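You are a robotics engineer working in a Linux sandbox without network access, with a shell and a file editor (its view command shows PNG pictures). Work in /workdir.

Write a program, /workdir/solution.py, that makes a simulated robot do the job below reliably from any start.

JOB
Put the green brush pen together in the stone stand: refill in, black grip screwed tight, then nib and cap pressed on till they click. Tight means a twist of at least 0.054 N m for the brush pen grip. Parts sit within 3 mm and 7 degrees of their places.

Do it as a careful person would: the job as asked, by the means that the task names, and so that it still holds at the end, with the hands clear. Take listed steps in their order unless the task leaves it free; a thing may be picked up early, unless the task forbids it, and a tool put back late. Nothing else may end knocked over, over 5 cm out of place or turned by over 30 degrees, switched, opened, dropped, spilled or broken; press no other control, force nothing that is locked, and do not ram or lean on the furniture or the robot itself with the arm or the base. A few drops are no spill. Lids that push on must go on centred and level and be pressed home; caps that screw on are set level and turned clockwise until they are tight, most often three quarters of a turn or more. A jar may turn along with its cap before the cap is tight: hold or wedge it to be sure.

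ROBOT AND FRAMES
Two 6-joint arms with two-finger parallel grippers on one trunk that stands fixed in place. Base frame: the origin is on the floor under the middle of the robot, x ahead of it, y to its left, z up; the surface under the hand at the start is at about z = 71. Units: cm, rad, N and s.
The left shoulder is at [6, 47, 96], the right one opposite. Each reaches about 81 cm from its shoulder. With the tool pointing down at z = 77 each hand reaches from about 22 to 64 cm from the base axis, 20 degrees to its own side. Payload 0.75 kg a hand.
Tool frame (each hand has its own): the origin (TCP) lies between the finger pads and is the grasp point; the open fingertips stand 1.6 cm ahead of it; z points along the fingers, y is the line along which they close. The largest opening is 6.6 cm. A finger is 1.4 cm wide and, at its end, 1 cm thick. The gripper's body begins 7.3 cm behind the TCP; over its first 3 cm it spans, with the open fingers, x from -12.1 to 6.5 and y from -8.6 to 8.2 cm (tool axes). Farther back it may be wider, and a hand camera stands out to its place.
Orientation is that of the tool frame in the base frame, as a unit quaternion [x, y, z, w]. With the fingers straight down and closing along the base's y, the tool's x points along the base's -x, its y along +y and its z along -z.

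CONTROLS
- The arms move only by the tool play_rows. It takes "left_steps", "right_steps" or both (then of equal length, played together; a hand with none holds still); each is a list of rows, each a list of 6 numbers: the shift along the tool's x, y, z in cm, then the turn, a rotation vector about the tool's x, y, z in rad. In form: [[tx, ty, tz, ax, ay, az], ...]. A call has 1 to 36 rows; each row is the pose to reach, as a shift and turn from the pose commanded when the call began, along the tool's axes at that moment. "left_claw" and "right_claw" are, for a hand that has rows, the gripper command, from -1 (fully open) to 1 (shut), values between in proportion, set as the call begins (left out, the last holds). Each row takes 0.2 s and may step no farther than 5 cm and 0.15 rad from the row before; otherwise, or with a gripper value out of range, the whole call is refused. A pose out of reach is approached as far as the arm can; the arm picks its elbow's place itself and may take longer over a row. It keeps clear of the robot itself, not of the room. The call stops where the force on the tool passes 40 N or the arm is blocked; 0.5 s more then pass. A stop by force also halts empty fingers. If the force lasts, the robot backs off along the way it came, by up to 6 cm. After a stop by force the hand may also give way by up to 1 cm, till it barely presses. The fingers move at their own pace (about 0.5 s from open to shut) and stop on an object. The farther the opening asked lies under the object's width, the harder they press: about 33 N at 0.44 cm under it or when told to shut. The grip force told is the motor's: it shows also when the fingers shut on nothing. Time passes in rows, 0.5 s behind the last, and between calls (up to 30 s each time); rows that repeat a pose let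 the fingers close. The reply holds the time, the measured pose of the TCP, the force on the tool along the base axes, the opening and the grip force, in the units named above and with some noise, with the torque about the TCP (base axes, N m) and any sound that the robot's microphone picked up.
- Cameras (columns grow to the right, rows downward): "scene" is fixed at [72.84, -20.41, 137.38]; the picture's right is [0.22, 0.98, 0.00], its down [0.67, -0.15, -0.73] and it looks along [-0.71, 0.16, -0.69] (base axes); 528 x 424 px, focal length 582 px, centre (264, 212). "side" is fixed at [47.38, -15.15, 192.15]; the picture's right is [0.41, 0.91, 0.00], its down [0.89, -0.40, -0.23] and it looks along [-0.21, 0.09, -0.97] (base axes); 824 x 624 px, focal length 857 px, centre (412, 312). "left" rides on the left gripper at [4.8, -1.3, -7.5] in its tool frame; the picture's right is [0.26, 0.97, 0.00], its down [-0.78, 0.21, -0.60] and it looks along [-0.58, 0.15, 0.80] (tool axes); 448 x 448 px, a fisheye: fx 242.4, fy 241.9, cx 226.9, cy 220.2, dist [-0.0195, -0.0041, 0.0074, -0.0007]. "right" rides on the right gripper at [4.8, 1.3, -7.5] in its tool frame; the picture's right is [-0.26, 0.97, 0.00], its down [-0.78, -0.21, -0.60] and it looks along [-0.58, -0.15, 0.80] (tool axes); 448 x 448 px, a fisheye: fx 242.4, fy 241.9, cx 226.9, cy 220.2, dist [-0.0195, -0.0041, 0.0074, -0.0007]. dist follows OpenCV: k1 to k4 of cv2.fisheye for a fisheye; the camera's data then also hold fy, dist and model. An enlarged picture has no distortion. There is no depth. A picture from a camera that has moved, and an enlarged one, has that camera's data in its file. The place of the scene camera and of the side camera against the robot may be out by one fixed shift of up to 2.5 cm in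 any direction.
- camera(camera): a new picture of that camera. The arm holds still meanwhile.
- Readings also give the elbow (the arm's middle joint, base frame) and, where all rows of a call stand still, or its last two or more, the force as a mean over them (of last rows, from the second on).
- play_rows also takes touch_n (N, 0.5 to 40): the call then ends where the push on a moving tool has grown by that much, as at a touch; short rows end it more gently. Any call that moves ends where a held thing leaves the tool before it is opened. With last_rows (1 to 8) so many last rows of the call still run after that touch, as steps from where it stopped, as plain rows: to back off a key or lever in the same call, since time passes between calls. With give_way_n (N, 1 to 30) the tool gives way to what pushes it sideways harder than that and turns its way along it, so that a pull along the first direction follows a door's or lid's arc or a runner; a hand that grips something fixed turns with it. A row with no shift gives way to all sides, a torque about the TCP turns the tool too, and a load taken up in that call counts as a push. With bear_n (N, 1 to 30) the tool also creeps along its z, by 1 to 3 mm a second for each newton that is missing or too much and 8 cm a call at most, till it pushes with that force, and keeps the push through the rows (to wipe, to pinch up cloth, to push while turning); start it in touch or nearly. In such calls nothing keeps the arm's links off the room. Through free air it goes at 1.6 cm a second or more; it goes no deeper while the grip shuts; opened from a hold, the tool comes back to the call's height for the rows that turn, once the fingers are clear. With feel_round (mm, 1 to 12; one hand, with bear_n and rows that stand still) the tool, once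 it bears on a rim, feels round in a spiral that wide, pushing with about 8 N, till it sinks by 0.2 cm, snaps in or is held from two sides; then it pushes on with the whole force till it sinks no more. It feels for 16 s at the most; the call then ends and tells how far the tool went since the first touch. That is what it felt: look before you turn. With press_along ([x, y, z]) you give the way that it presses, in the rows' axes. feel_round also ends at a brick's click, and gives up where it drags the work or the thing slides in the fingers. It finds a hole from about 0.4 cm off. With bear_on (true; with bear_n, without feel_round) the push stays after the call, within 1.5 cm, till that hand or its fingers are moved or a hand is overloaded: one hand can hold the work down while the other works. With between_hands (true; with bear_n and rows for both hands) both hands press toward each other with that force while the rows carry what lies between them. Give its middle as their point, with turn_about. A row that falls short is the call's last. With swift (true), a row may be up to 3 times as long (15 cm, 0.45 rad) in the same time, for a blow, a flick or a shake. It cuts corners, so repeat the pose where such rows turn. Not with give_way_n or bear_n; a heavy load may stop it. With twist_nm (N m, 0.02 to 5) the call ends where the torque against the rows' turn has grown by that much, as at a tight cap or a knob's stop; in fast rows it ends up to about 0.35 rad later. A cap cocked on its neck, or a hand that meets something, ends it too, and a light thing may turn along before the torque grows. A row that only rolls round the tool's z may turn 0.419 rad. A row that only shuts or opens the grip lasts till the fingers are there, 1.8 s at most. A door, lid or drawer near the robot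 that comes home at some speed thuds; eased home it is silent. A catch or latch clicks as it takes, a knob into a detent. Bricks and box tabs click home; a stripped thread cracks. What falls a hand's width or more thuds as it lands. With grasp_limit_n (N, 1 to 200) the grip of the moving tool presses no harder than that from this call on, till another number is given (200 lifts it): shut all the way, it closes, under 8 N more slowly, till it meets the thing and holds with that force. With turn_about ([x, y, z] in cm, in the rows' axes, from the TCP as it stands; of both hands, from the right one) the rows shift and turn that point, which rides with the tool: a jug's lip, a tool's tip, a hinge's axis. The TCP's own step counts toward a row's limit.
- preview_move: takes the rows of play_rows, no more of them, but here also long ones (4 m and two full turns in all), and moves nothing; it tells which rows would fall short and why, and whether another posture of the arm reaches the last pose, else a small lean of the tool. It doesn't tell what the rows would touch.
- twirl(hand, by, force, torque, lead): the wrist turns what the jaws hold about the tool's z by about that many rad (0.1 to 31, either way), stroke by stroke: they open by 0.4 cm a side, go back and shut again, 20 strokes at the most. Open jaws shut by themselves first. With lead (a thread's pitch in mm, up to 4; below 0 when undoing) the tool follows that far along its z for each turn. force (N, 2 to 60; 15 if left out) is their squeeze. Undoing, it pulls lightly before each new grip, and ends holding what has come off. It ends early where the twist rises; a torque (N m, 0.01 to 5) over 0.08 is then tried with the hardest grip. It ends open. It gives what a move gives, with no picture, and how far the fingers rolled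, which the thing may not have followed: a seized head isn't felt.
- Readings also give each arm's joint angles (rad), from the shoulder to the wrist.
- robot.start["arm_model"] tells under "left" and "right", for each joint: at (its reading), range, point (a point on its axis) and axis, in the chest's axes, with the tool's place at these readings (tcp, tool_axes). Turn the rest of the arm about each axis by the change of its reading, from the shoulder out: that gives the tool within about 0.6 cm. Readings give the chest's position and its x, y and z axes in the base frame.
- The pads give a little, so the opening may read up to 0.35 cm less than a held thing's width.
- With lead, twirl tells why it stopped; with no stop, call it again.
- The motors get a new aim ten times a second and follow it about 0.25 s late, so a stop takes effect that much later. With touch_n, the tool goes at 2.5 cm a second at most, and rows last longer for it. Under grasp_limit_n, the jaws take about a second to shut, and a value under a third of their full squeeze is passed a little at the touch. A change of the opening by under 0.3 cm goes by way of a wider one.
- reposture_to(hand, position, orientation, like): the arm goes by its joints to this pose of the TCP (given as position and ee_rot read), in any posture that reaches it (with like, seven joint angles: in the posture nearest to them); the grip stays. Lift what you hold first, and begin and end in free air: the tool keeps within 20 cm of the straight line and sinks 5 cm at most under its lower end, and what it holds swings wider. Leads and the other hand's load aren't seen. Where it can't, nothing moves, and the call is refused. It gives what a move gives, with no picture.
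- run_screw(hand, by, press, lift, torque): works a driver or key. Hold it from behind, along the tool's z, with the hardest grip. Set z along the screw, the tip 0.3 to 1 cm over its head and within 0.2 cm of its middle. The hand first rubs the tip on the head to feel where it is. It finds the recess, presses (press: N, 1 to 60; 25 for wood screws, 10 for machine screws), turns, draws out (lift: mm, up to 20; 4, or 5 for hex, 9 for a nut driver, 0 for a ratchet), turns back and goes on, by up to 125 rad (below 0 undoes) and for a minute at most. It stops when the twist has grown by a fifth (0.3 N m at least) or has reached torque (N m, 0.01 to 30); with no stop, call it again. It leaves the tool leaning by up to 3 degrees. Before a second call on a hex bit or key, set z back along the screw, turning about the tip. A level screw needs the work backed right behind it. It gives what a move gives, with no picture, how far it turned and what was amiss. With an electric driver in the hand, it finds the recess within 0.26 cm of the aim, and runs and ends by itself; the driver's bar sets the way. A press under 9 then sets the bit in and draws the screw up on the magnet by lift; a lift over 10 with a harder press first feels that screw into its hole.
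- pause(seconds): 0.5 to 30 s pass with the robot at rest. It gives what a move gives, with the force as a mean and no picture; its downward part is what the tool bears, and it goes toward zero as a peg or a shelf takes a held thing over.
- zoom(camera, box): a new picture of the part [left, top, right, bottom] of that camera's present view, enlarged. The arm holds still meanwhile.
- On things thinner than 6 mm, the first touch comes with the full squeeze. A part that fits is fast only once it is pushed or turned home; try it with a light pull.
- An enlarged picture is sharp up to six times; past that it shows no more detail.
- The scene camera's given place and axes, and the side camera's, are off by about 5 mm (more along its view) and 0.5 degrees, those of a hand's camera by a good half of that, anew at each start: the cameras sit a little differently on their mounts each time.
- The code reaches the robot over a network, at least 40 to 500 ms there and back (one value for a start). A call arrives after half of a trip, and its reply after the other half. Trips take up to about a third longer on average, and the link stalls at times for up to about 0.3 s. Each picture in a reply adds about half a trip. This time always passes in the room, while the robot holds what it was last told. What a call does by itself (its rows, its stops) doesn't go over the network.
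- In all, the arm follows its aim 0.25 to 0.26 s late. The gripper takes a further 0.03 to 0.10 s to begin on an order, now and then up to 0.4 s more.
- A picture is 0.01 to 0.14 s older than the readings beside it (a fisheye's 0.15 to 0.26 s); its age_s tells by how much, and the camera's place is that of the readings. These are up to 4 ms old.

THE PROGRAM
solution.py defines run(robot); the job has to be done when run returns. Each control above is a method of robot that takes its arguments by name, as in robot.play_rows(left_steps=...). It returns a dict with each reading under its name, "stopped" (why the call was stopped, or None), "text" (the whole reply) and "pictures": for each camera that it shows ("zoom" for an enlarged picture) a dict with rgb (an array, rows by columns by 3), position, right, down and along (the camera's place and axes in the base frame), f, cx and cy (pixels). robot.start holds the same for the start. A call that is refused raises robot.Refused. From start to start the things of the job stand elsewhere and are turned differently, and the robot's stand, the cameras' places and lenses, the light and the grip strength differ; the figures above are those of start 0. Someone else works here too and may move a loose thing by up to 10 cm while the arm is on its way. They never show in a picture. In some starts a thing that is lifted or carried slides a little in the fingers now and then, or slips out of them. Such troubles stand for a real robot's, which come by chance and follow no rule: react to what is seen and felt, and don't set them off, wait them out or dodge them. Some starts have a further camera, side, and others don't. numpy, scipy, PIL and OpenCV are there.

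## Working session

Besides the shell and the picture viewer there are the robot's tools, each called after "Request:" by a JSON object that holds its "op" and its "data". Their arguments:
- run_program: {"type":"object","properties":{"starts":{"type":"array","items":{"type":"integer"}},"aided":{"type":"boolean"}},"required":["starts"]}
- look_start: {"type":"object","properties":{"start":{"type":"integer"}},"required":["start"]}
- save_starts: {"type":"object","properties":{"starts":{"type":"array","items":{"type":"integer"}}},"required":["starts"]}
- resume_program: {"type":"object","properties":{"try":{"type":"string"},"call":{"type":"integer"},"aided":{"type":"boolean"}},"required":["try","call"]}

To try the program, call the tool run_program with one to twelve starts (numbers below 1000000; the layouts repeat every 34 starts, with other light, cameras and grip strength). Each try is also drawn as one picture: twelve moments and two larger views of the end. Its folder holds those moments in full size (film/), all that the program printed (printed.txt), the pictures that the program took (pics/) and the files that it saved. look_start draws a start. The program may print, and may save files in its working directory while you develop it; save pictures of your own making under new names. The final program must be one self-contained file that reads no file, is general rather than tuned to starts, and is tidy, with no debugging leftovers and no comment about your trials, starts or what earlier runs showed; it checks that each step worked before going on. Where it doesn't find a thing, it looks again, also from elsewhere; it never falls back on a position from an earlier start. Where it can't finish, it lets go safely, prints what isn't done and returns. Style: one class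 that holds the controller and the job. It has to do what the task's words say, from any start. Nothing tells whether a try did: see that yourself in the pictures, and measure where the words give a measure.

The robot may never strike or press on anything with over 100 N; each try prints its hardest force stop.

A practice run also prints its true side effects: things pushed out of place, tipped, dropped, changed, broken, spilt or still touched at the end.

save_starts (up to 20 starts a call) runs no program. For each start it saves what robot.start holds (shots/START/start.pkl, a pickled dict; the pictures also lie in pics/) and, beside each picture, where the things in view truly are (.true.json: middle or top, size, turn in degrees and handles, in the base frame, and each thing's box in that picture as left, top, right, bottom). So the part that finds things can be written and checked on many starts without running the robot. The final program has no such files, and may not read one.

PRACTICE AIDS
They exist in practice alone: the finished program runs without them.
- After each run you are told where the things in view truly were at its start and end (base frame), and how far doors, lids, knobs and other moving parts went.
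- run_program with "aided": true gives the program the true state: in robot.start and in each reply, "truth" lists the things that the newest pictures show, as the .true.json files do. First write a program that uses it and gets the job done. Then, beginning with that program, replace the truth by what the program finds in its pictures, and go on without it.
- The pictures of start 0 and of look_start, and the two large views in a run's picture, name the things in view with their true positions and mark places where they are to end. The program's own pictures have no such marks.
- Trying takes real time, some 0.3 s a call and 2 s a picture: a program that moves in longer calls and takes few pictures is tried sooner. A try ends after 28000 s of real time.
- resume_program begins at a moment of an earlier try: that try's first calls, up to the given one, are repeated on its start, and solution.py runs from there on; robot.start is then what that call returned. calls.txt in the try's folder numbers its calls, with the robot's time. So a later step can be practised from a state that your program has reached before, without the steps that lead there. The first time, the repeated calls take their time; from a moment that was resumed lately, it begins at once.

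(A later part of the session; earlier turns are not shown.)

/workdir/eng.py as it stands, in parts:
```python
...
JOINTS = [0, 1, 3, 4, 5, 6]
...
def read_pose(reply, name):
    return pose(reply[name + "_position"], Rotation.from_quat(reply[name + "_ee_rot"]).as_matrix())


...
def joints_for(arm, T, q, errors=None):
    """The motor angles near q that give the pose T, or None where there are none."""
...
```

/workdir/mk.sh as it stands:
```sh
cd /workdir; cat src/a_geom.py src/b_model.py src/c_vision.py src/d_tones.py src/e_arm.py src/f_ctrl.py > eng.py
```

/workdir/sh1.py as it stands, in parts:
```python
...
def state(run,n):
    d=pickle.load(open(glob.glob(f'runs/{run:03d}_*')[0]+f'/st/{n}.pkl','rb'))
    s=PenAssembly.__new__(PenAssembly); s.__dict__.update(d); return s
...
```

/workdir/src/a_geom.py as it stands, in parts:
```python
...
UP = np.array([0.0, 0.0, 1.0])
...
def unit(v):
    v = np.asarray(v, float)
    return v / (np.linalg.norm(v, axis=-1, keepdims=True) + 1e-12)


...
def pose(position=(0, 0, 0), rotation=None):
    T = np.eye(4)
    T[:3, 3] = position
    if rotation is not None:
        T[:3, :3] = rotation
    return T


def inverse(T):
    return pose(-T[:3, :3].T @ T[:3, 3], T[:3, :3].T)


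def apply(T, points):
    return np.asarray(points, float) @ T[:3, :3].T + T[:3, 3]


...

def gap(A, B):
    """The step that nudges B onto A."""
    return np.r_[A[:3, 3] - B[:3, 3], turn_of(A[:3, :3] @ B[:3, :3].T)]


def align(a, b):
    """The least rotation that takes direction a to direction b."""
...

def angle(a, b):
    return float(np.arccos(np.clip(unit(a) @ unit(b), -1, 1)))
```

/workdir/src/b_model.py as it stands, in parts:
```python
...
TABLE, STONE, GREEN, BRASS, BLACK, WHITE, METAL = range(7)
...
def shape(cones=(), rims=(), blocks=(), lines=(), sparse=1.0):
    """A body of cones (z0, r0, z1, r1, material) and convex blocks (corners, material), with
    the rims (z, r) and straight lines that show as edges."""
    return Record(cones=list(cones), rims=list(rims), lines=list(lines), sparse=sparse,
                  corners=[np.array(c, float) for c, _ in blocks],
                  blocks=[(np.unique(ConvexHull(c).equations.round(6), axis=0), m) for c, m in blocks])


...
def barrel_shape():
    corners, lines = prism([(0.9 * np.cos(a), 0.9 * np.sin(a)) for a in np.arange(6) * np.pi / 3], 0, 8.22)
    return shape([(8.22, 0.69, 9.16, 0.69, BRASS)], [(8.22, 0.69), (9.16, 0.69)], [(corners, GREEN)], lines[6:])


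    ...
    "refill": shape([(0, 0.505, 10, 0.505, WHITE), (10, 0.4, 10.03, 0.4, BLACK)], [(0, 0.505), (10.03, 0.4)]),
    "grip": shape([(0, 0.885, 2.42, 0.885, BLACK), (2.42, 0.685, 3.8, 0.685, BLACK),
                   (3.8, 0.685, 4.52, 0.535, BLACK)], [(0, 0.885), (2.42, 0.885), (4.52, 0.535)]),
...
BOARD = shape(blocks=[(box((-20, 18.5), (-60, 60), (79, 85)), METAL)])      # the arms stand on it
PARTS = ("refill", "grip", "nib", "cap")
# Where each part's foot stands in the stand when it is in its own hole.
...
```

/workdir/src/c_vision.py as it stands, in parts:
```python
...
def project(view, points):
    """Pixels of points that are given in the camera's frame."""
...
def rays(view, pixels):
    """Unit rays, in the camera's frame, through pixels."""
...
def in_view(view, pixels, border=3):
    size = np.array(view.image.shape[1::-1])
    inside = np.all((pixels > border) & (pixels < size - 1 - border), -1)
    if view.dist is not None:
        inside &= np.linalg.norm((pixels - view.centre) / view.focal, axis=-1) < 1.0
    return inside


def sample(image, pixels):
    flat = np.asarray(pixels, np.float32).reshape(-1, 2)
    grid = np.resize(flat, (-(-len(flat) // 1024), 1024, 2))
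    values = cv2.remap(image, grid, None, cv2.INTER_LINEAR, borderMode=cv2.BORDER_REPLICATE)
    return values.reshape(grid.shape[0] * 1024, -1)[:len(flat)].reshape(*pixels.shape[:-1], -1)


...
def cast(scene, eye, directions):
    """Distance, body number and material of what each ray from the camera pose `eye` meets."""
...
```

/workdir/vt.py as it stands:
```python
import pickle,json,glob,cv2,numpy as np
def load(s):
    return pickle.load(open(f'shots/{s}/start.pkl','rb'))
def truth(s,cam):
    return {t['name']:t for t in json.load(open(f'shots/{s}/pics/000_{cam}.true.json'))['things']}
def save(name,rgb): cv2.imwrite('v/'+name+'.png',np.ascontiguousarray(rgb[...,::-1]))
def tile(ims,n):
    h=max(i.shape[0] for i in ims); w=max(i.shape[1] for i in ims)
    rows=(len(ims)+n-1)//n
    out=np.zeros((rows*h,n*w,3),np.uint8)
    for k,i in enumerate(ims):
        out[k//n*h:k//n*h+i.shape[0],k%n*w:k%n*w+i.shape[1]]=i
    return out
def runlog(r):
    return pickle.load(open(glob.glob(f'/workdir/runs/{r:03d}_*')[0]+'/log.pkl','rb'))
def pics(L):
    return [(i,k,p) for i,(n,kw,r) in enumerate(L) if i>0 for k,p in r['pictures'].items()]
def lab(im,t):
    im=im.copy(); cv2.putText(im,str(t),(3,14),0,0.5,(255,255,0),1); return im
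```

View /workdir/v/t.png

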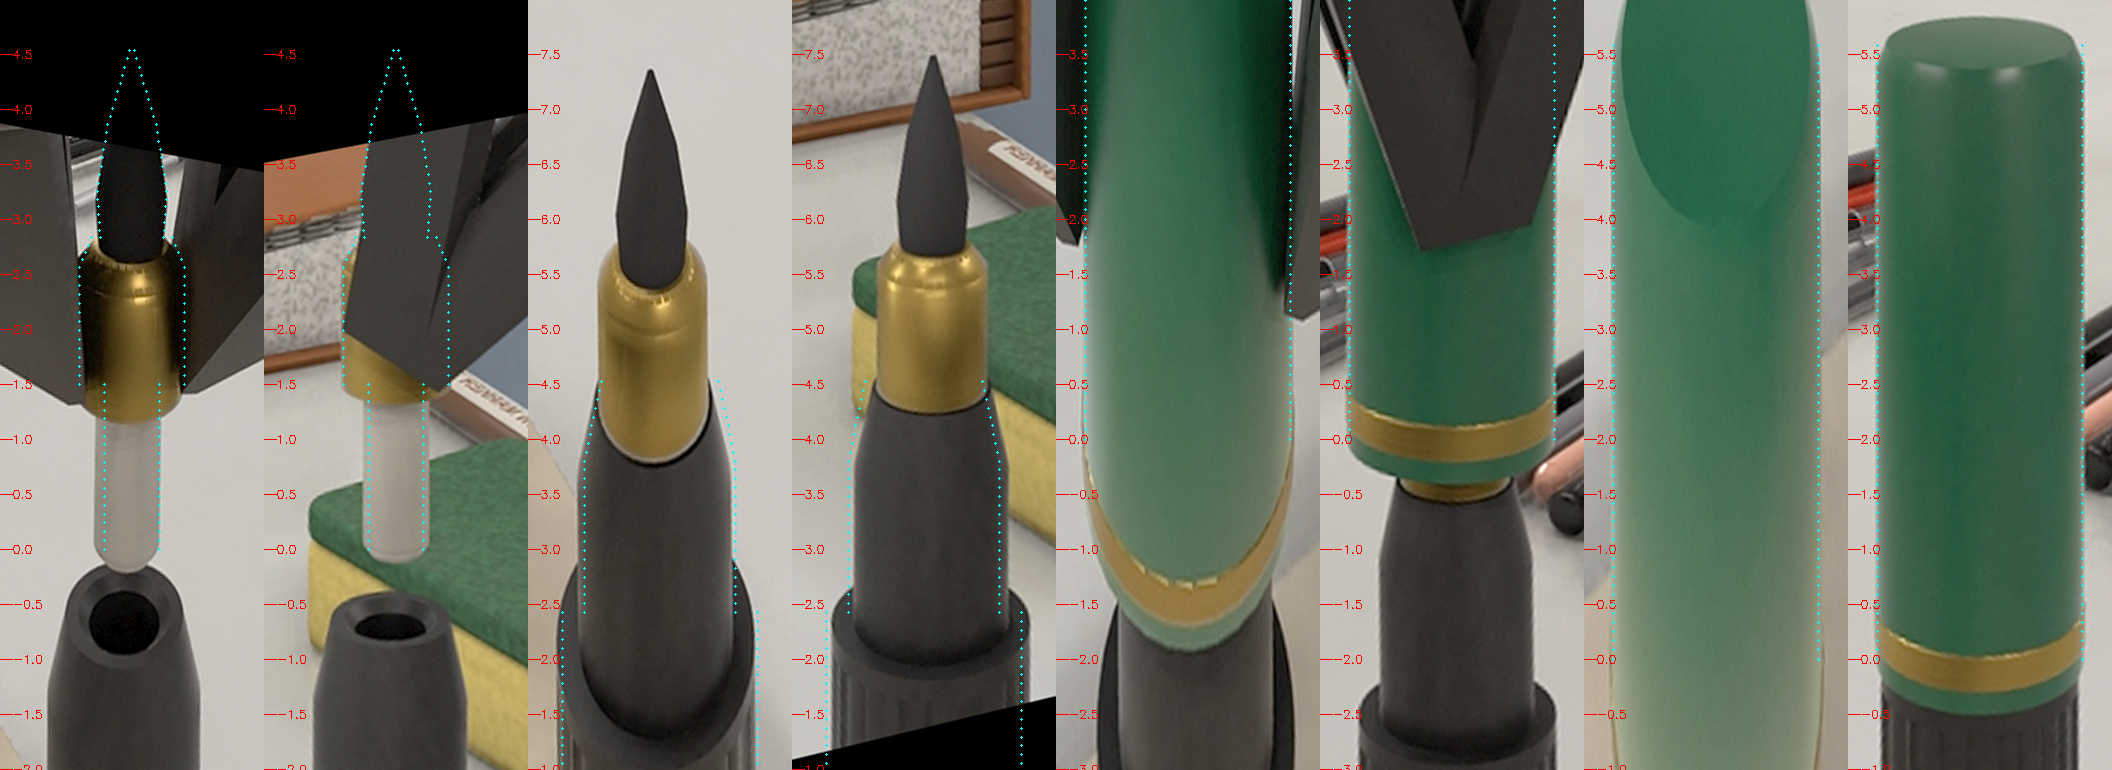

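```bash
cd /workdir; python - <<'E'
s=open('src/b_model.py').read()
a=s.index('    "grip": shape('); b=s.index('}\nFINGERS')
s=s[:a]+'''    "grip": shape([(0, 0.885, 2.4, 0.885, BLACK), (2.4, 0.69, 3.78, 0.69, BLACK),
                   (3.78, 0.69, 4.5, 0.53, BLACK)], [(0, 0.885), (2.4, 0.885), (4.5, 0.53)]),
    "nib": shape([(0, 0.29, 1.5, 0.29, WHITE), (1.5, 0.49, 2.55, 0.49, BRASS),
                  (2.55, 0.49, 2.75, 0.39, BRASS), (2.75, 0.28, 3.15, 0.325, BLACK),
                  (3.15, 0.325, 3.75, 0.23, BLACK), (3.75, 0.23, 4.5, 0.02, BLACK)],
                 [(0, 0.26), (1.5, 0.49), (2.55, 0.49), (2.75, 0.28)]),
    "cap": shape([(0, 0.935, 0.15, 0.935, GREEN), (0.15, 0.935, 0.42, 0.935, BRASS),
                  (0.42, 0.935, 5.58, 0.935, GREEN)], [(0, 0.935), (0.42, 0.935), (5.58, 0.92)]),
'''+s[b:]
open('src/b_model.py','w').write(s)
E
sh mk.sh; cat > an4.py <<'E'
from sh1 import *
s=state(14,192); L=runlog(14)
for h in ('left','right'):
    a=s.arms[h]; rows=[]
    for n,kw,r in L[1:]:
        if h+'_steps' in kw:
            m=np.array(r[h+'_joint angles'])[JOINTS]; e=joints_for(a,read_pose(r,h),m)
            rows.append(np.r_[m,(e-m)*1e3])
    rows=np.array(rows); print(h); print(np.round(rows[5:32],3))
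print([k for k in L[37][2]], L[36][2]['text'][-200:])
E
python an4.py
```

```text
left
[[ 1.021  0.836  1.384  0.066  0.239 -0.051 -0.085  0.301  1.979 -1.708 -2.34   1.212]
 [ 1.021  0.836  1.384  0.065  0.241 -0.044  0.424 -0.808  3.02  -1.591 -3.439  3.154]
 [ 1.019  0.834  1.384  0.08   0.244 -0.056  0.64  -1.221  3.119  4.826  0.234 -5.38 ]
 [ 1.018  0.607  1.33   0.047  0.522 -0.021 -0.38   0.213  0.487 -3.22   1.122  4.388]
 [ 1.072  0.777  1.023 -0.047  0.668  0.089  0.071 -2.681  6.007  0.594 -2.814 -0.047]
 [ 1.073  0.826  0.941 -0.04   0.764  0.08   0.506 -2.788  3.62  -0.826 -1.088 -1.245]
 [ 1.073  0.824  0.939 -0.044  0.763  0.08   0.762 -0.043  2.452  0.769 -3.471  0.269]
 [ 1.073  0.824  0.935 -0.044  0.771  0.08   0.697 -1.774  4.787  0.613 -0.662  0.991]
 [ 1.073  0.824  0.935 -0.045  0.764  0.08   0.941 -0.141  3.21  -0.523 -0.07   1.439]
 [ 1.063  0.864  0.845 -0.003  0.873  0.056 -0.55   0.267 -2.281  1.054  1.985 -0.824]
 [ 1.063  0.864  0.843  0.007  0.873  0.056 -0.411 -2.279  4.619 -0.461 -3.35  -0.633]
 [ 1.063  0.864  0.843  0.007  0.873  0.056 -0.411 -2.353  4.422 -0.463 -3.08  -0.63 ]
 [ 1.063  0.864  0.843  0.007  0.873  0.056 -0.566 -2.239  3.533 -0.36  -2.304 -0.823]
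 [ 1.063  0.869  0.848  0.009  0.864  0.056 -0.994 -1.533  3.48   1.127 -2.858 -1.821]
 [ 1.063  0.873  0.848  0.01   0.862  0.056 -0.047 -1.58   3.968 -0.594 -1.302  1.24 ]
 [ 1.063  0.883  0.853  0.009  0.852  0.056  0.009  1.628 -2.053 -0.891  2.559  0.969]
 [ 1.063  0.89   0.852  0.009  0.846  0.056 -0.197 -0.164  0.476 -0.698  1.825  0.624]
 [ 1.063  0.894  0.852  0.012  0.84   0.056 -0.494 -3.342  4.729  0.759 -4.036 -2.782]
 [ 1.061  0.894  0.852  0.01   0.845  0.056  0.806 -1.069  1.079  0.389  0.769 -1.339]
 [ 1.061  0.895  0.853  0.012  0.834  0.054  0.185 -1.644  3.292 -0.274 -2.191  0.156]
 [ 1.061  0.894  0.853  0.012  0.834  0.054 -0.141 -1.308  4.566 -0.034 -2.796 -0.288]
 [ 1.059  0.892  0.86   0.017  0.829  0.054  0.767 -0.834  0.688 -0.097  0.155  0.963]
 [ 1.058  0.892  0.862  0.021  0.827  0.052  0.405 -1.413  0.522 -0.871 -0.083  0.072]
 [ 1.059  0.89   0.864  0.017  0.824  0.054 -0.062 -0.8    2.195  0.757 -1.295  1.482]
 [ 1.059  0.89   0.866  0.017  0.826  0.054 -0.325 -1.948  2.398  2.988 -2.43  -1.65 ]
 [ 1.059  0.883  0.883  0.017  0.822  0.054  0.383 -0.539  2.142  0.367 -0.903 -0.652]
 [ 1.059  0.88   0.892  0.017  0.812  0.054  0.236 -1.073  2.311 -1.267 -1.373  3.506]]
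right
[[ 0.649  0.447  1.962  0.019  0.565  0.033 -0.698 -0.002  0.223  3.388  1.9   -2.381]
 [ 0.649  0.442  1.962  0.021  0.571  0.037 -0.026  0.8   -1.402 -1.201 -0.202  2.764]
 [ 0.648  0.426  1.96   0.023  0.585  0.04  -0.019 -0.747  1.17   0.741 -2.355 -2.241]
 [ 0.648  0.421  1.96   0.023  0.585  0.038  0.542  0.247 -0.285 -0.806  1.214  1.598]
 [ 0.649  0.405  1.96   0.019  0.606  0.045 -0.056  0.164  1.042  0.159 -2.562 -0.502]
 [ 0.648  0.152  1.803  0.017  1.016  0.049  0.849  0.992  0.359 -0.138  0.378  0.618]
 [ 0.812  0.384  1.459  0.     1.166  0.218 -0.46   0.339 -0.938  0.563  0.292  0.436]
 [ 0.81   0.4    1.461  0.003  1.162  0.216  0.852  0.429 -1.291  1.336  0.809  1.035]
 [ 0.81   0.4    1.461  0.003  1.161  0.216  0.941  0.986 -2.735  0.254  0.955  1.495]
 [ 0.81   0.4    1.459  0.005  1.166  0.216  0.598  0.171  0.285  0.434 -0.772  0.414]
 [ 0.81   0.4    1.459 -0.003  1.162  0.216  1.14  -0.452  0.773 -0.366  1.015  1.459]
 [ 0.819  0.415  1.553 -0.016  1.026  0.23  -1.05   0.414 -0.068  1.307  0.696 -0.77 ]
 [ 0.819  0.415  1.552 -0.016  1.026  0.23  -0.394 -0.23   1.084 -0.182 -0.408  3.073]
 [ 0.819  0.421  1.552 -0.016  1.021  0.234 -0.713  0.29  -0.091  1.668 -1.795 -0.093]
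 [ 0.819  0.429  1.553 -0.012  1.019  0.234 -0.118  1.402 -0.697 -1.818 -0.39   0.323]
 [ 0.819  0.449  1.553 -0.017  1.007  0.234 -0.674  1.492 -2.422  0.707  1.592 -0.21 ]
 [ 0.817  0.456  1.552 -0.012  1.011  0.23   1.77   0.03   0.633 -1.552 -2.077  1.051]
 [ 0.817  0.464  1.552 -0.016  1.002  0.23   1.358  1.125 -0.772  0.419  0.115  1.13 ]
 [ 0.817  0.466  1.55  -0.009  1.005  0.227  0.982  0.243 -0.842 -0.041 -0.495  0.555]
 [ 0.819  0.468  1.548 -0.016  1.004  0.227  0.273 -0.017 -0.517  0.583 -0.94   1.121]
 [ 0.819  0.469  1.546 -0.016  1.005  0.227  0.447  0.592 -0.743 -0.289  1.409  1.69 ]
 [ 0.819  0.469  1.546 -0.016  1.009  0.227  0.662  0.457 -0.308  0.87  -1.163  1.336]
 [ 0.819  0.473  1.545 -0.014  1.002  0.227 -0.562 -0.577 -0.92   0.74  -0.992 -0.745]
 [ 0.819  0.473  1.545 -0.014  1.     0.225  0.08  -0.018 -0.955 -0.375 -1.332 -0.047]
 [ 0.819  0.473  1.545 -0.016  0.997  0.225  1.102  0.04  -0.511  0.273 -0.545  1.655]
 [ 0.819  0.473  1.545 -0.014  0.997  0.225  0.943  0.392 -0.74  -1.704 -0.673  1.487]
 [ 0.819  0.473  1.545 -0.016  0.995  0.225  0.851 -0.226  0.852 -0.748 -1.347  0.019]]
['stopped', 'text', 'clock', 'left_position', 'left_ee_rot', 'left_ft_force', 'left_wrist_torque', 'left_gripper_width', 'left_grip_force', 'left_joint angles', 'left_elbow', 'right_position', 'right_ee_rot', 'right_ft_force', 'right_wrist_torque', 'right_gripper_width', 'right_grip_force', 'right_joint angles', 'right_elbow', "left joints allow a turn about the tool's z of", 'chest position', 'chest axes', 'truth', 'pictures']  [7.13, -45.09, 126.33]
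left joints allow a turn about the tool's z of: [2.967, -2.967]
chest position: [0.01, -0.02, 96.01]
chest axes: [[1.0, 0.0, 0.0], [0.0, 1.0, 0.0], [0.0, 0.0, 1.0]]
heard: snap
```

```bash
cd /workdir; mkdir -p old; cp -r src old/src1; cp eng.py old/eng1.py; cp devx.py old/devx1.py
python - <<'E'
import json,glob
seen={}
for s in range(40):
    t={x['name']:x for c in ('scene','left','right') for x in json.load(open(f'shots/{s}/pics/000_{c}.true.json'))['things']}
    b=t['brush pen barrel']['centre']; g=t['brush pen grip']
    seen.setdefault((b[0],b[1]),[]).append(s)
    if abs(g['centre'][0]-b[0])>.3: print(s,b,g)
for k in sorted(seen): print(k,seen[k])
E
python - <<'E'
import sys; sys.path.insert(0,'/workdir')
import os; os.chdir('/workdir')
from vt import *
ims=[lab(load(s)['pictures'][h]['rgb'],f'{s}{h}') for s in (1,5,9,13,20,27) for h in ('left','right')]
save('t',tile(ims,4))
E
```

```text
0 [39.0, -7.0, 77.4] {'name': 'brush pen grip', 'centre': [34.0, -15.8, 77.7], 'size': [1.7, 1.7, 4.5], 'yaw': -72.0, 'tilt': 2, 'foot_top_z': [75.4, 80.0], 'box': [276, 80, 292, 92]}
1 [34.0, 8.0, 77.4] {'name': 'brush pen grip', 'centre': [31.2, 5.7, 76.5], 'size': [1.7, 1.7, 4.5], 'yaw': 87.0, 'tilt': 100, 'foot_top_z': [74.9, 78.1], 'box': [309, 98, 327, 130]}
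2 [34.0, -7.0, 77.4] {'name': 'brush pen grip', 'centre': [28.9, -11.2, 77.7], 'size': [1.7, 1.7, 4.5], 'yaw': 91.0, 'tilt': 5, 'foot_top_z': [75.4, 80.0], 'box': [350, 7, 392, 43]}
4 [34.0, -7.0, 77.4] {'name': 'brush pen grip', 'centre': [28.9, -9.8, 77.7], 'size': [1.7, 1.7, 4.5], 'yaw': 71.0, 'tilt': 4, 'foot_top_z': [75.4, 80.1], 'box': [291, 21, 318, 43]}
34 [39.0, -7.0, 77.4] {'name': 'brush pen grip', 'centre': [34.0, -15.8, 77.7], 'size': [1.7, 1.7, 4.5], 'yaw': -72.0, 'tilt': 2, 'foot_top_z': [75.4, 80.0], 'box': [278, 79, 295, 93]}
35 [34.0, 8.0, 77.4] {'name': 'brush pen grip', 'centre': [31.2, 5.7, 76.5], 'size': [1.7, 1.7, 4.5], 'yaw': 87.0, 'tilt': 100, 'foot_top_z': [74.9, 78.1], 'box': [291, 56, 315, 97]}
36 [34.0, -7.0, 77.4] {'name': 'brush pen grip', 'centre': [28.9, -11.2, 77.7], 'size': [1.7, 1.7, 4.5], 'yaw': 91.0, 'tilt': 5, 'foot_top_z': [75.4, 80.0], 'box': [301, -14, 336, 15]}
38 [34.0, -7.0, 77.4] {'name': 'brush pen grip', 'centre': [28.9, -9.8, 77.7], 'size': [1.7, 1.7, 4.5], 'yaw': 71.0, 'tilt': 4, 'foot_top_z': [75.4, 80.1], 'box': [263, 65, 278, 77]}
(34.0, -7.0) [2, 4, 36, 38]
(34.0, -2.0) [8, 17]
(34.0, 8.0) [1, 5, 35, 39]
(39.0, -12.0) [6]
(39.0, -7.0) [0, 12, 21, 27, 34]
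(39.0, -2.0) [11, 20, 26]
(39.0, 3.0) [15, 24, 30, 32, 33]
(44.0, -12.0) [10, 19, 25]
(44.0, -7.0) [3, 37]
(44.0, -2.0) [7, 16]
(44.0, 8.0) [14, 23, 29, 31]
(49.0, -12.0) [13, 22, 28]
(49.0, -2.0) [9, 18]
```

View /workdir/v/t.png

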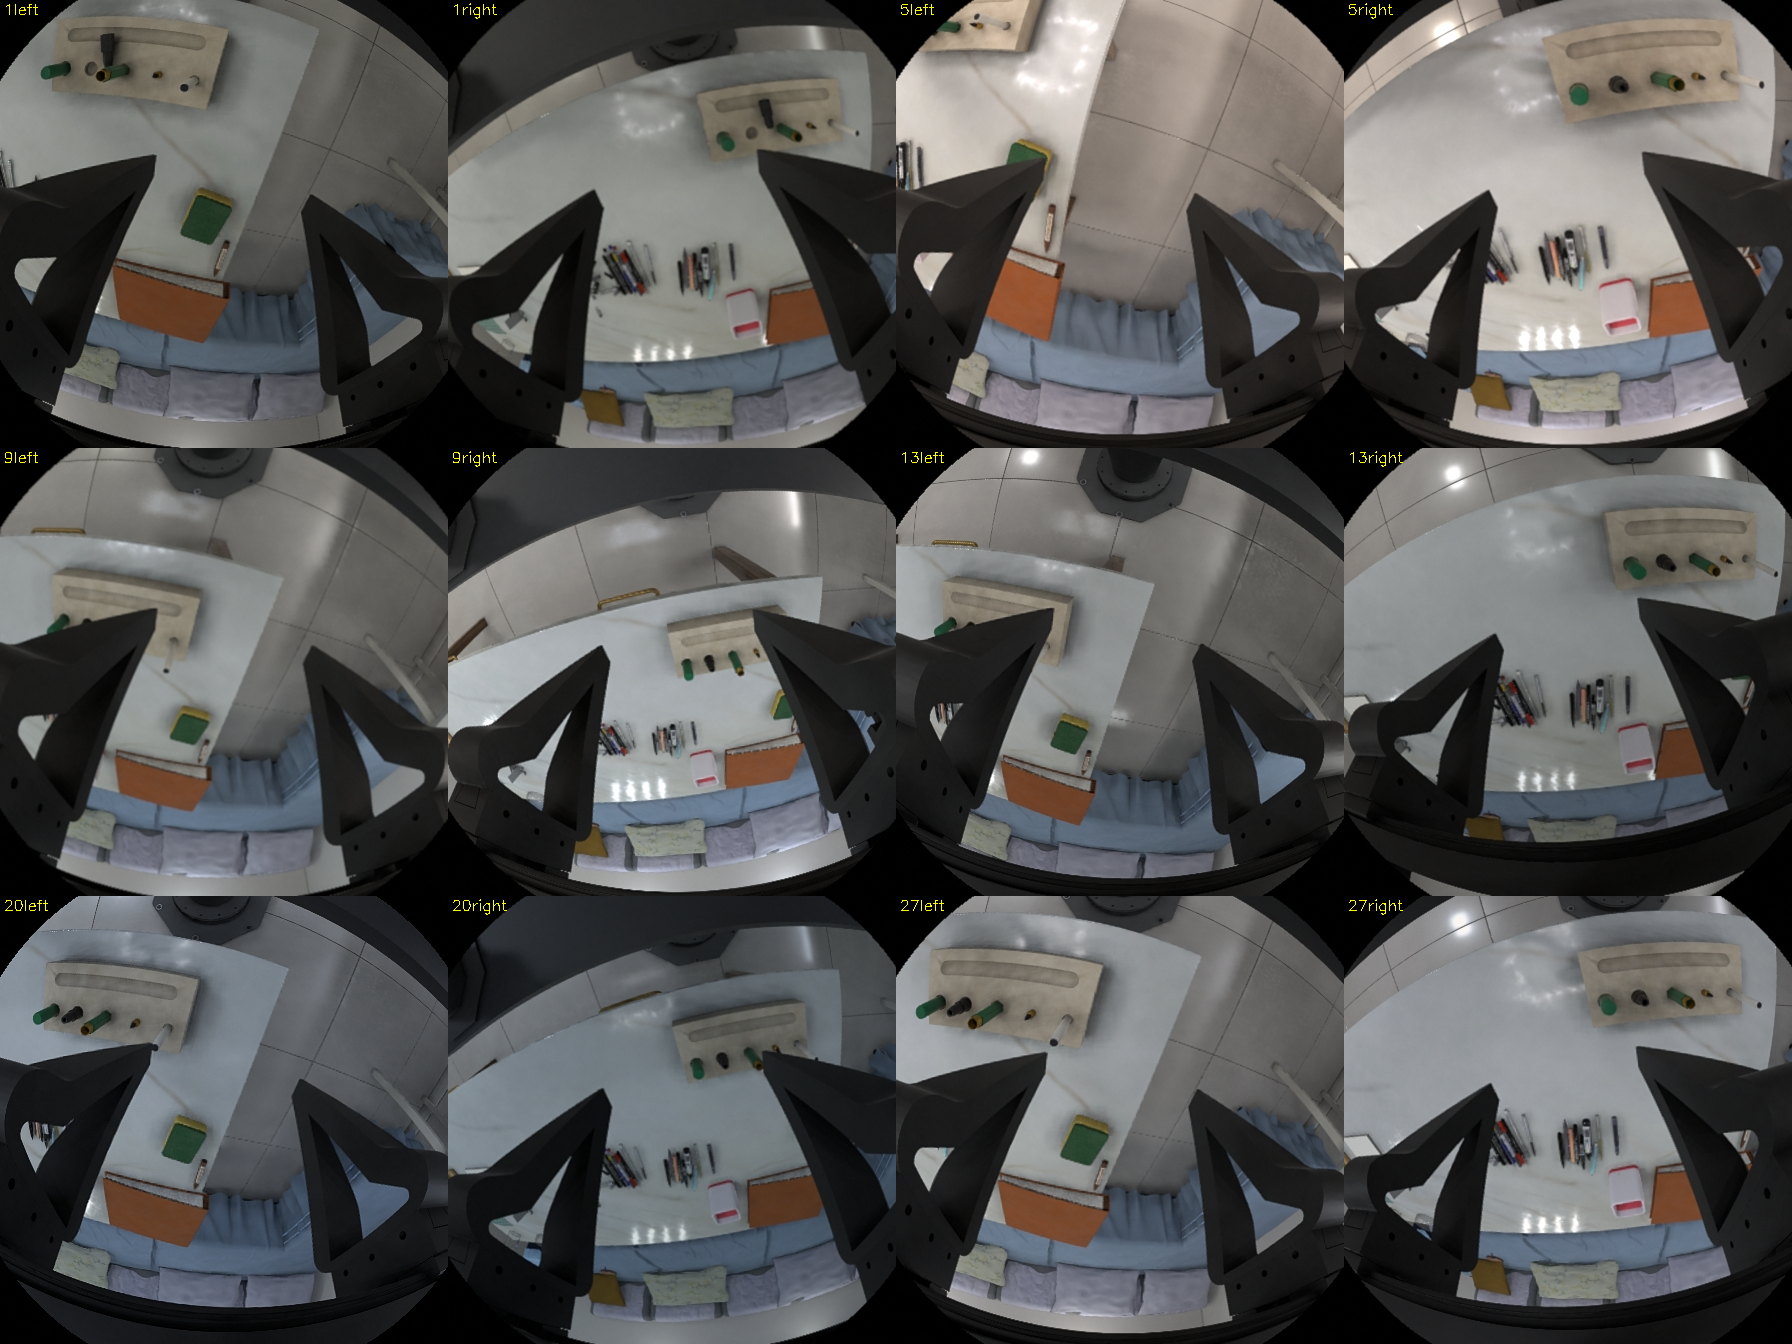

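```bash
cd /workdir; python - <<'E'
s=open('src/a_geom.py').read()
s=s.replace('''def gap(A, B):''','''def raised(T, by):
    return pose(T[:3, 3] + UP * by, T[:3, :3])


def gap(A, B):''')
s=s.replace('''def angle(a, b):''','''def frame(z, y):
    """The rotation with this z axis whose y axis lies nearest to `y`."""
    x = unit(np.cross(y, z))
    return np.array([x, np.cross(unit(z), x), unit(z)]).T


def level(heading):
    """The level direction, or directions, at a heading."""
    return np.stack([np.cos(heading), np.sin(heading), 0 * heading], -1)


def angle(a, b):''')
open('src/a_geom.py','w').write(s)

s=open('src/b_model.py').read()
s=s.replace('''    return shape([(8.22, 0.69, 9.16, 0.69, BRASS)], [(8.22, 0.69), (9.16, 0.69)], [(corners, GREEN)], lines[6:])''',
'''    return shape([(8.22, 0.68, 9.16, 0.68, BRASS)], [(8.22, 0.68), (9.16, 0.68)], [(corners, GREEN)], lines[6:])''')
a=s.index('PARTS = (')
s=s[:a]+'''POST = shape([(0, 0.85, 5.4, 0.85, GREEN), (5.4, 0.68, 6.35, 0.68, BRASS)])  # what shows of the barrel
TABLE_Z, STAND_HEIGHT = 71.0, 4.6
BARREL_HOLE = pose([0, 0, -2.8])
PITCH_OF_THREAD = 0.15

# For each part, in the order of the job: where its foot stands in the stand, how far above the
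# foot it is pinched and how thick it is there; and, as heights on the barrel, the top of the pen
# before the part goes on, the mouth that it has to find, and where its foot ends up.
PARTS = {
    "refill": Record(hole=(0, 9.6, -2.4), pinch=8.3, width=1.0, top=9.16, mouth=9.16, seat=0.3),
    "grip": Record(hole=(0, -5, -0.7), pinch=1.2, width=1.77, top=10.33, mouth=10.33, seat=8.22),
    "nib": Record(hole=(0, 5, -1.5), pinch=2.1, width=0.98, top=12.72, mouth=12.72, seat=11.22),
    "cap": Record(hole=(0, -9.6, -1.0), pinch=2.2, width=1.87, top=15.72, mouth=12.72, seat=10.62),
}
'''
open('src/b_model.py','w').write(s)

s=open('src/c_vision.py').read()
s=s.rstrip()+'''


def table_tone(view):
    """The tone of the pale table in a whole picture."""
    flat = view.image[::4, ::4].reshape(-1, 3)
    low, high = np.percentile(flat[:, 0], [65, 92])
    return np.median(flat[(flat[:, 0] >= low) & (flat[:, 0] <= high)], 0)


def backdrop(view, eye, scene, table):
    """A view made ready for `likeness`: how much each pixel looks like each material, less
    what the known bodies of `scene` explain, and how far away those are."""
    bright, green, warm = np.moveaxis(view.image - table, -1, 0)
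    looks = np.zeros((*bright.shape, METAL), np.float32)
    looks[..., GREEN] = (green - 0.05) / 0.08
    looks[..., BRASS] = (warm - 0.17) / 0.15
    looks[..., BLACK] = np.minimum((-0.5 - bright) / 0.35, (0.17 - green) / 0.08)
    looks[..., WHITE] = np.minimum((bright + 0.85) / 0.3, (0.2 - np.hypot(warm, green)) / 0.08)
    size = view.image.shape[1::-1]
    grid = np.stack(np.meshgrid(*(np.arange(1.5, n, 4) for n in size)), -1)
    depth, _, material = (a.reshape(grid.shape[:2]) for a in cast(scene, eye, rays(view, grid).reshape(-1, 3)))
    material[material == METAL] = BLACK
    known = np.stack([(material == m) & (m > STONE) for m in range(METAL)], -1).astype(np.float32)
    nearness = cv2.dilate((1 / depth).astype(np.float32), np.ones((2, 2)))
    maps = [view.image, np.clip(looks, 0, 1), cv2.resize(known, size), cv2.resize(nearness, size)[..., None]]
    return Record(view=view, back=inverse(eye), maps=np.concatenate(maps, -1, dtype=np.float32))


def likeness(ground, body, feet, axes, slack):
    """How well a picture suits a round body at each of many places (about -0.4 to 0.6, and 0 where
    it would be hidden): it must have its colours just inside its outline and others just outside."""
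    rows = [(z0 + f * (z1 - z0), r0 + f * (r1 - r0), stuff) for z0, r0, z1, r1, stuff in body.cones
            if z1 - z0 > 0.2 for n in [int((z1 - z0) / 0.9) + 1] for f in (np.arange(n) + 0.5) / n]
    ends = [(body.cones[0][0], *rows[0][1:]), (body.cones[-1][2], body.cones[-1][3], body.cones[-1][4])]
    z, radius, stuff = np.array(rows + rows + ends).T
    weight = np.r_[np.full(2 * len(rows), 0.3 / len(rows)), 0.2, 0.2]
    axes = (axes @ ground.back[:3, :3].T)[:, None]
    centres = apply(ground.back, feet)[:, None] + z[:, None] * axes
    ray = unit(centres)
    outward = unit(np.cross(axes, ray))
    outward[:, -2:] = np.cross(ray[:, -2:], outward[:, -2:])
    outward[:, len(rows):-1] *= -1
    radius = np.tile(radius, (len(feet), 1))
    radius[:, -2:] *= np.abs(np.sum(axes * ray[:, -2:], -1))
    depth = radius - slack
    depth[:, :-2] = np.maximum(depth[:, :-2], 0)
    inner, outer = (project(ground.view, centres + by[..., None] * outward) for by in (depth, radius + slack))
    inside, outside = sample(ground.maps, inner), sample(ground.maps, outer)
    column, stuff = np.arange(len(z)), stuff.astype(int)
    step = np.linalg.norm(inside[..., :3] - outside[..., :3], axis=-1)
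    match = inside[:, column, 3 + stuff] * step / (step + np.where(stuff == WHITE, 0.04, 0.12))
    match *= np.where(stuff == WHITE, 1, 1 - 0.7 * outside[:, column, 3 + stuff])
    free = 1 - np.maximum(inside[:, column, 3 + METAL + stuff], outside[:, column, 3 + METAL + stuff])
    shown = inside[..., -1] * (np.linalg.norm(centres, axis=-1) - 1.3) < 1
    return ((match - 0.35) * free * shown * in_view(ground.view, outer) * (centres[..., 2] > 0.5)) @ weight


def best_places(grounds, body, feet, axes, count, slack=0.4):
    """The poses, well apart, at which the pictures suit a body best among the given ones."""
    parts = np.array_split(np.arange(len(feet)), len(feet) // 10000 + 1)
    score = np.concatenate([sum(np.maximum(likeness(ground, body, feet[i], axes[i], slack), -0.1)
                                for ground in grounds) for i in parts])
    found = []
    for _ in range(count):
        i = np.argmax(score)
        found.append(pose(feet[i], align(UP, axes[i])))
        score[(np.linalg.norm(feet - feet[i], axis=1) < 2) & (axes @ axes[i] > 0.8)] = -1
    return found


def hunt(grounds, body, T, pivot, spread, rng):
    """The pose near T that suits the pictures best, and its likeness. `spread` gives the likely
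    shifts along, and tilts about, the axes of T at the height `pivot`."""
    spread = np.asarray(spread, float)
    mean, cov = np.zeros(5), np.eye(5) * 1.3 ** 2
    finest = max(0.1, min(1.6 * np.linalg.norm(apply(g.back, T[:3, 3])) / g.view.focal[0] for g in grounds))
    for slack, tries in ((0.4, 1500), (0.3, 600), (0.22, 500), (0.15, 400), (0.1, 300), (0.1, 300)):
        draws = rng.multivariate_normal(mean, cov, tries)
        draws[0] = mean
        steps = draws * spread
        axes = Rotation.from_rotvec(np.c_[steps[:, 3:], np.zeros(tries)]).apply(UP)
        feet = apply(T, steps[:, :3] + pivot * (UP - axes))
        axes = axes @ T[:3, :3].T
        score = sum(likeness(ground, body, feet, axes, max(slack, finest)) for ground in grounds)
        order = np.argsort(0.004 * np.sum(draws ** 2, 1) - score)[:25]
        mean, cov = draws[order].mean(0), np.cov(draws[order].T) * 1.4 + np.eye(5) * 0.03 ** 2
    axis = unit(axes[order].mean(0))
    return pose(feet[order].mean(0), align(T[:3, 2], axis) @ T[:3, :3]), float(score[order].mean())
'''
s=s.replace('''    flat = np.asarray(pixels, np.float32).reshape(-1, 2)
    grid = np.resize(flat, (-(-len(flat) // 1024), 1024, 2))
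    values = cv2.remap(image, grid, None, cv2.INTER_LINEAR, borderMode=cv2.BORDER_REPLICATE)
    return values.reshape(grid.shape[0] * 1024, -1)[:len(flat)].reshape(*pixels.shape[:-1], -1)''',
'''    flat = np.clip(pixels, -9, 9999).astype(np.float32).reshape(-1, 2)
    grid = np.resize(flat, (-(-len(flat) // 1024), 1024, 2))
    values = np.dstack([cv2.remap(layer, grid, None, cv2.INTER_LINEAR, borderMode=cv2.BORDER_REPLICATE)
                        for layer in (image if isinstance(image, list) else [image])])
    return values.reshape(grid.shape[0] * 1024, -1)[:len(flat)].reshape(*pixels.shape[:-1], -1)''')
open('src/c_vision.py','w').write(s)
E
python - <<'E'
import cv2,numpy as np,time
im=np.random.rand(448,448,16).astype(np.float32); g=(np.random.rand(300,1024,2)*400).astype(np.float32)
t=time.time(); print(cv2.__version__,cv2.remap(im,g,None,cv2.INTER_LINEAR,borderMode=cv2.BORDER_REPLICATE).shape,time.time()-t)
print(cv2.resize(np.zeros((112,112,6),np.float32),(448,448)).shape)
E
```

```text
4.12.0 (300, 1024, 16) 0.03879094123840332
(448, 448, 6)
```

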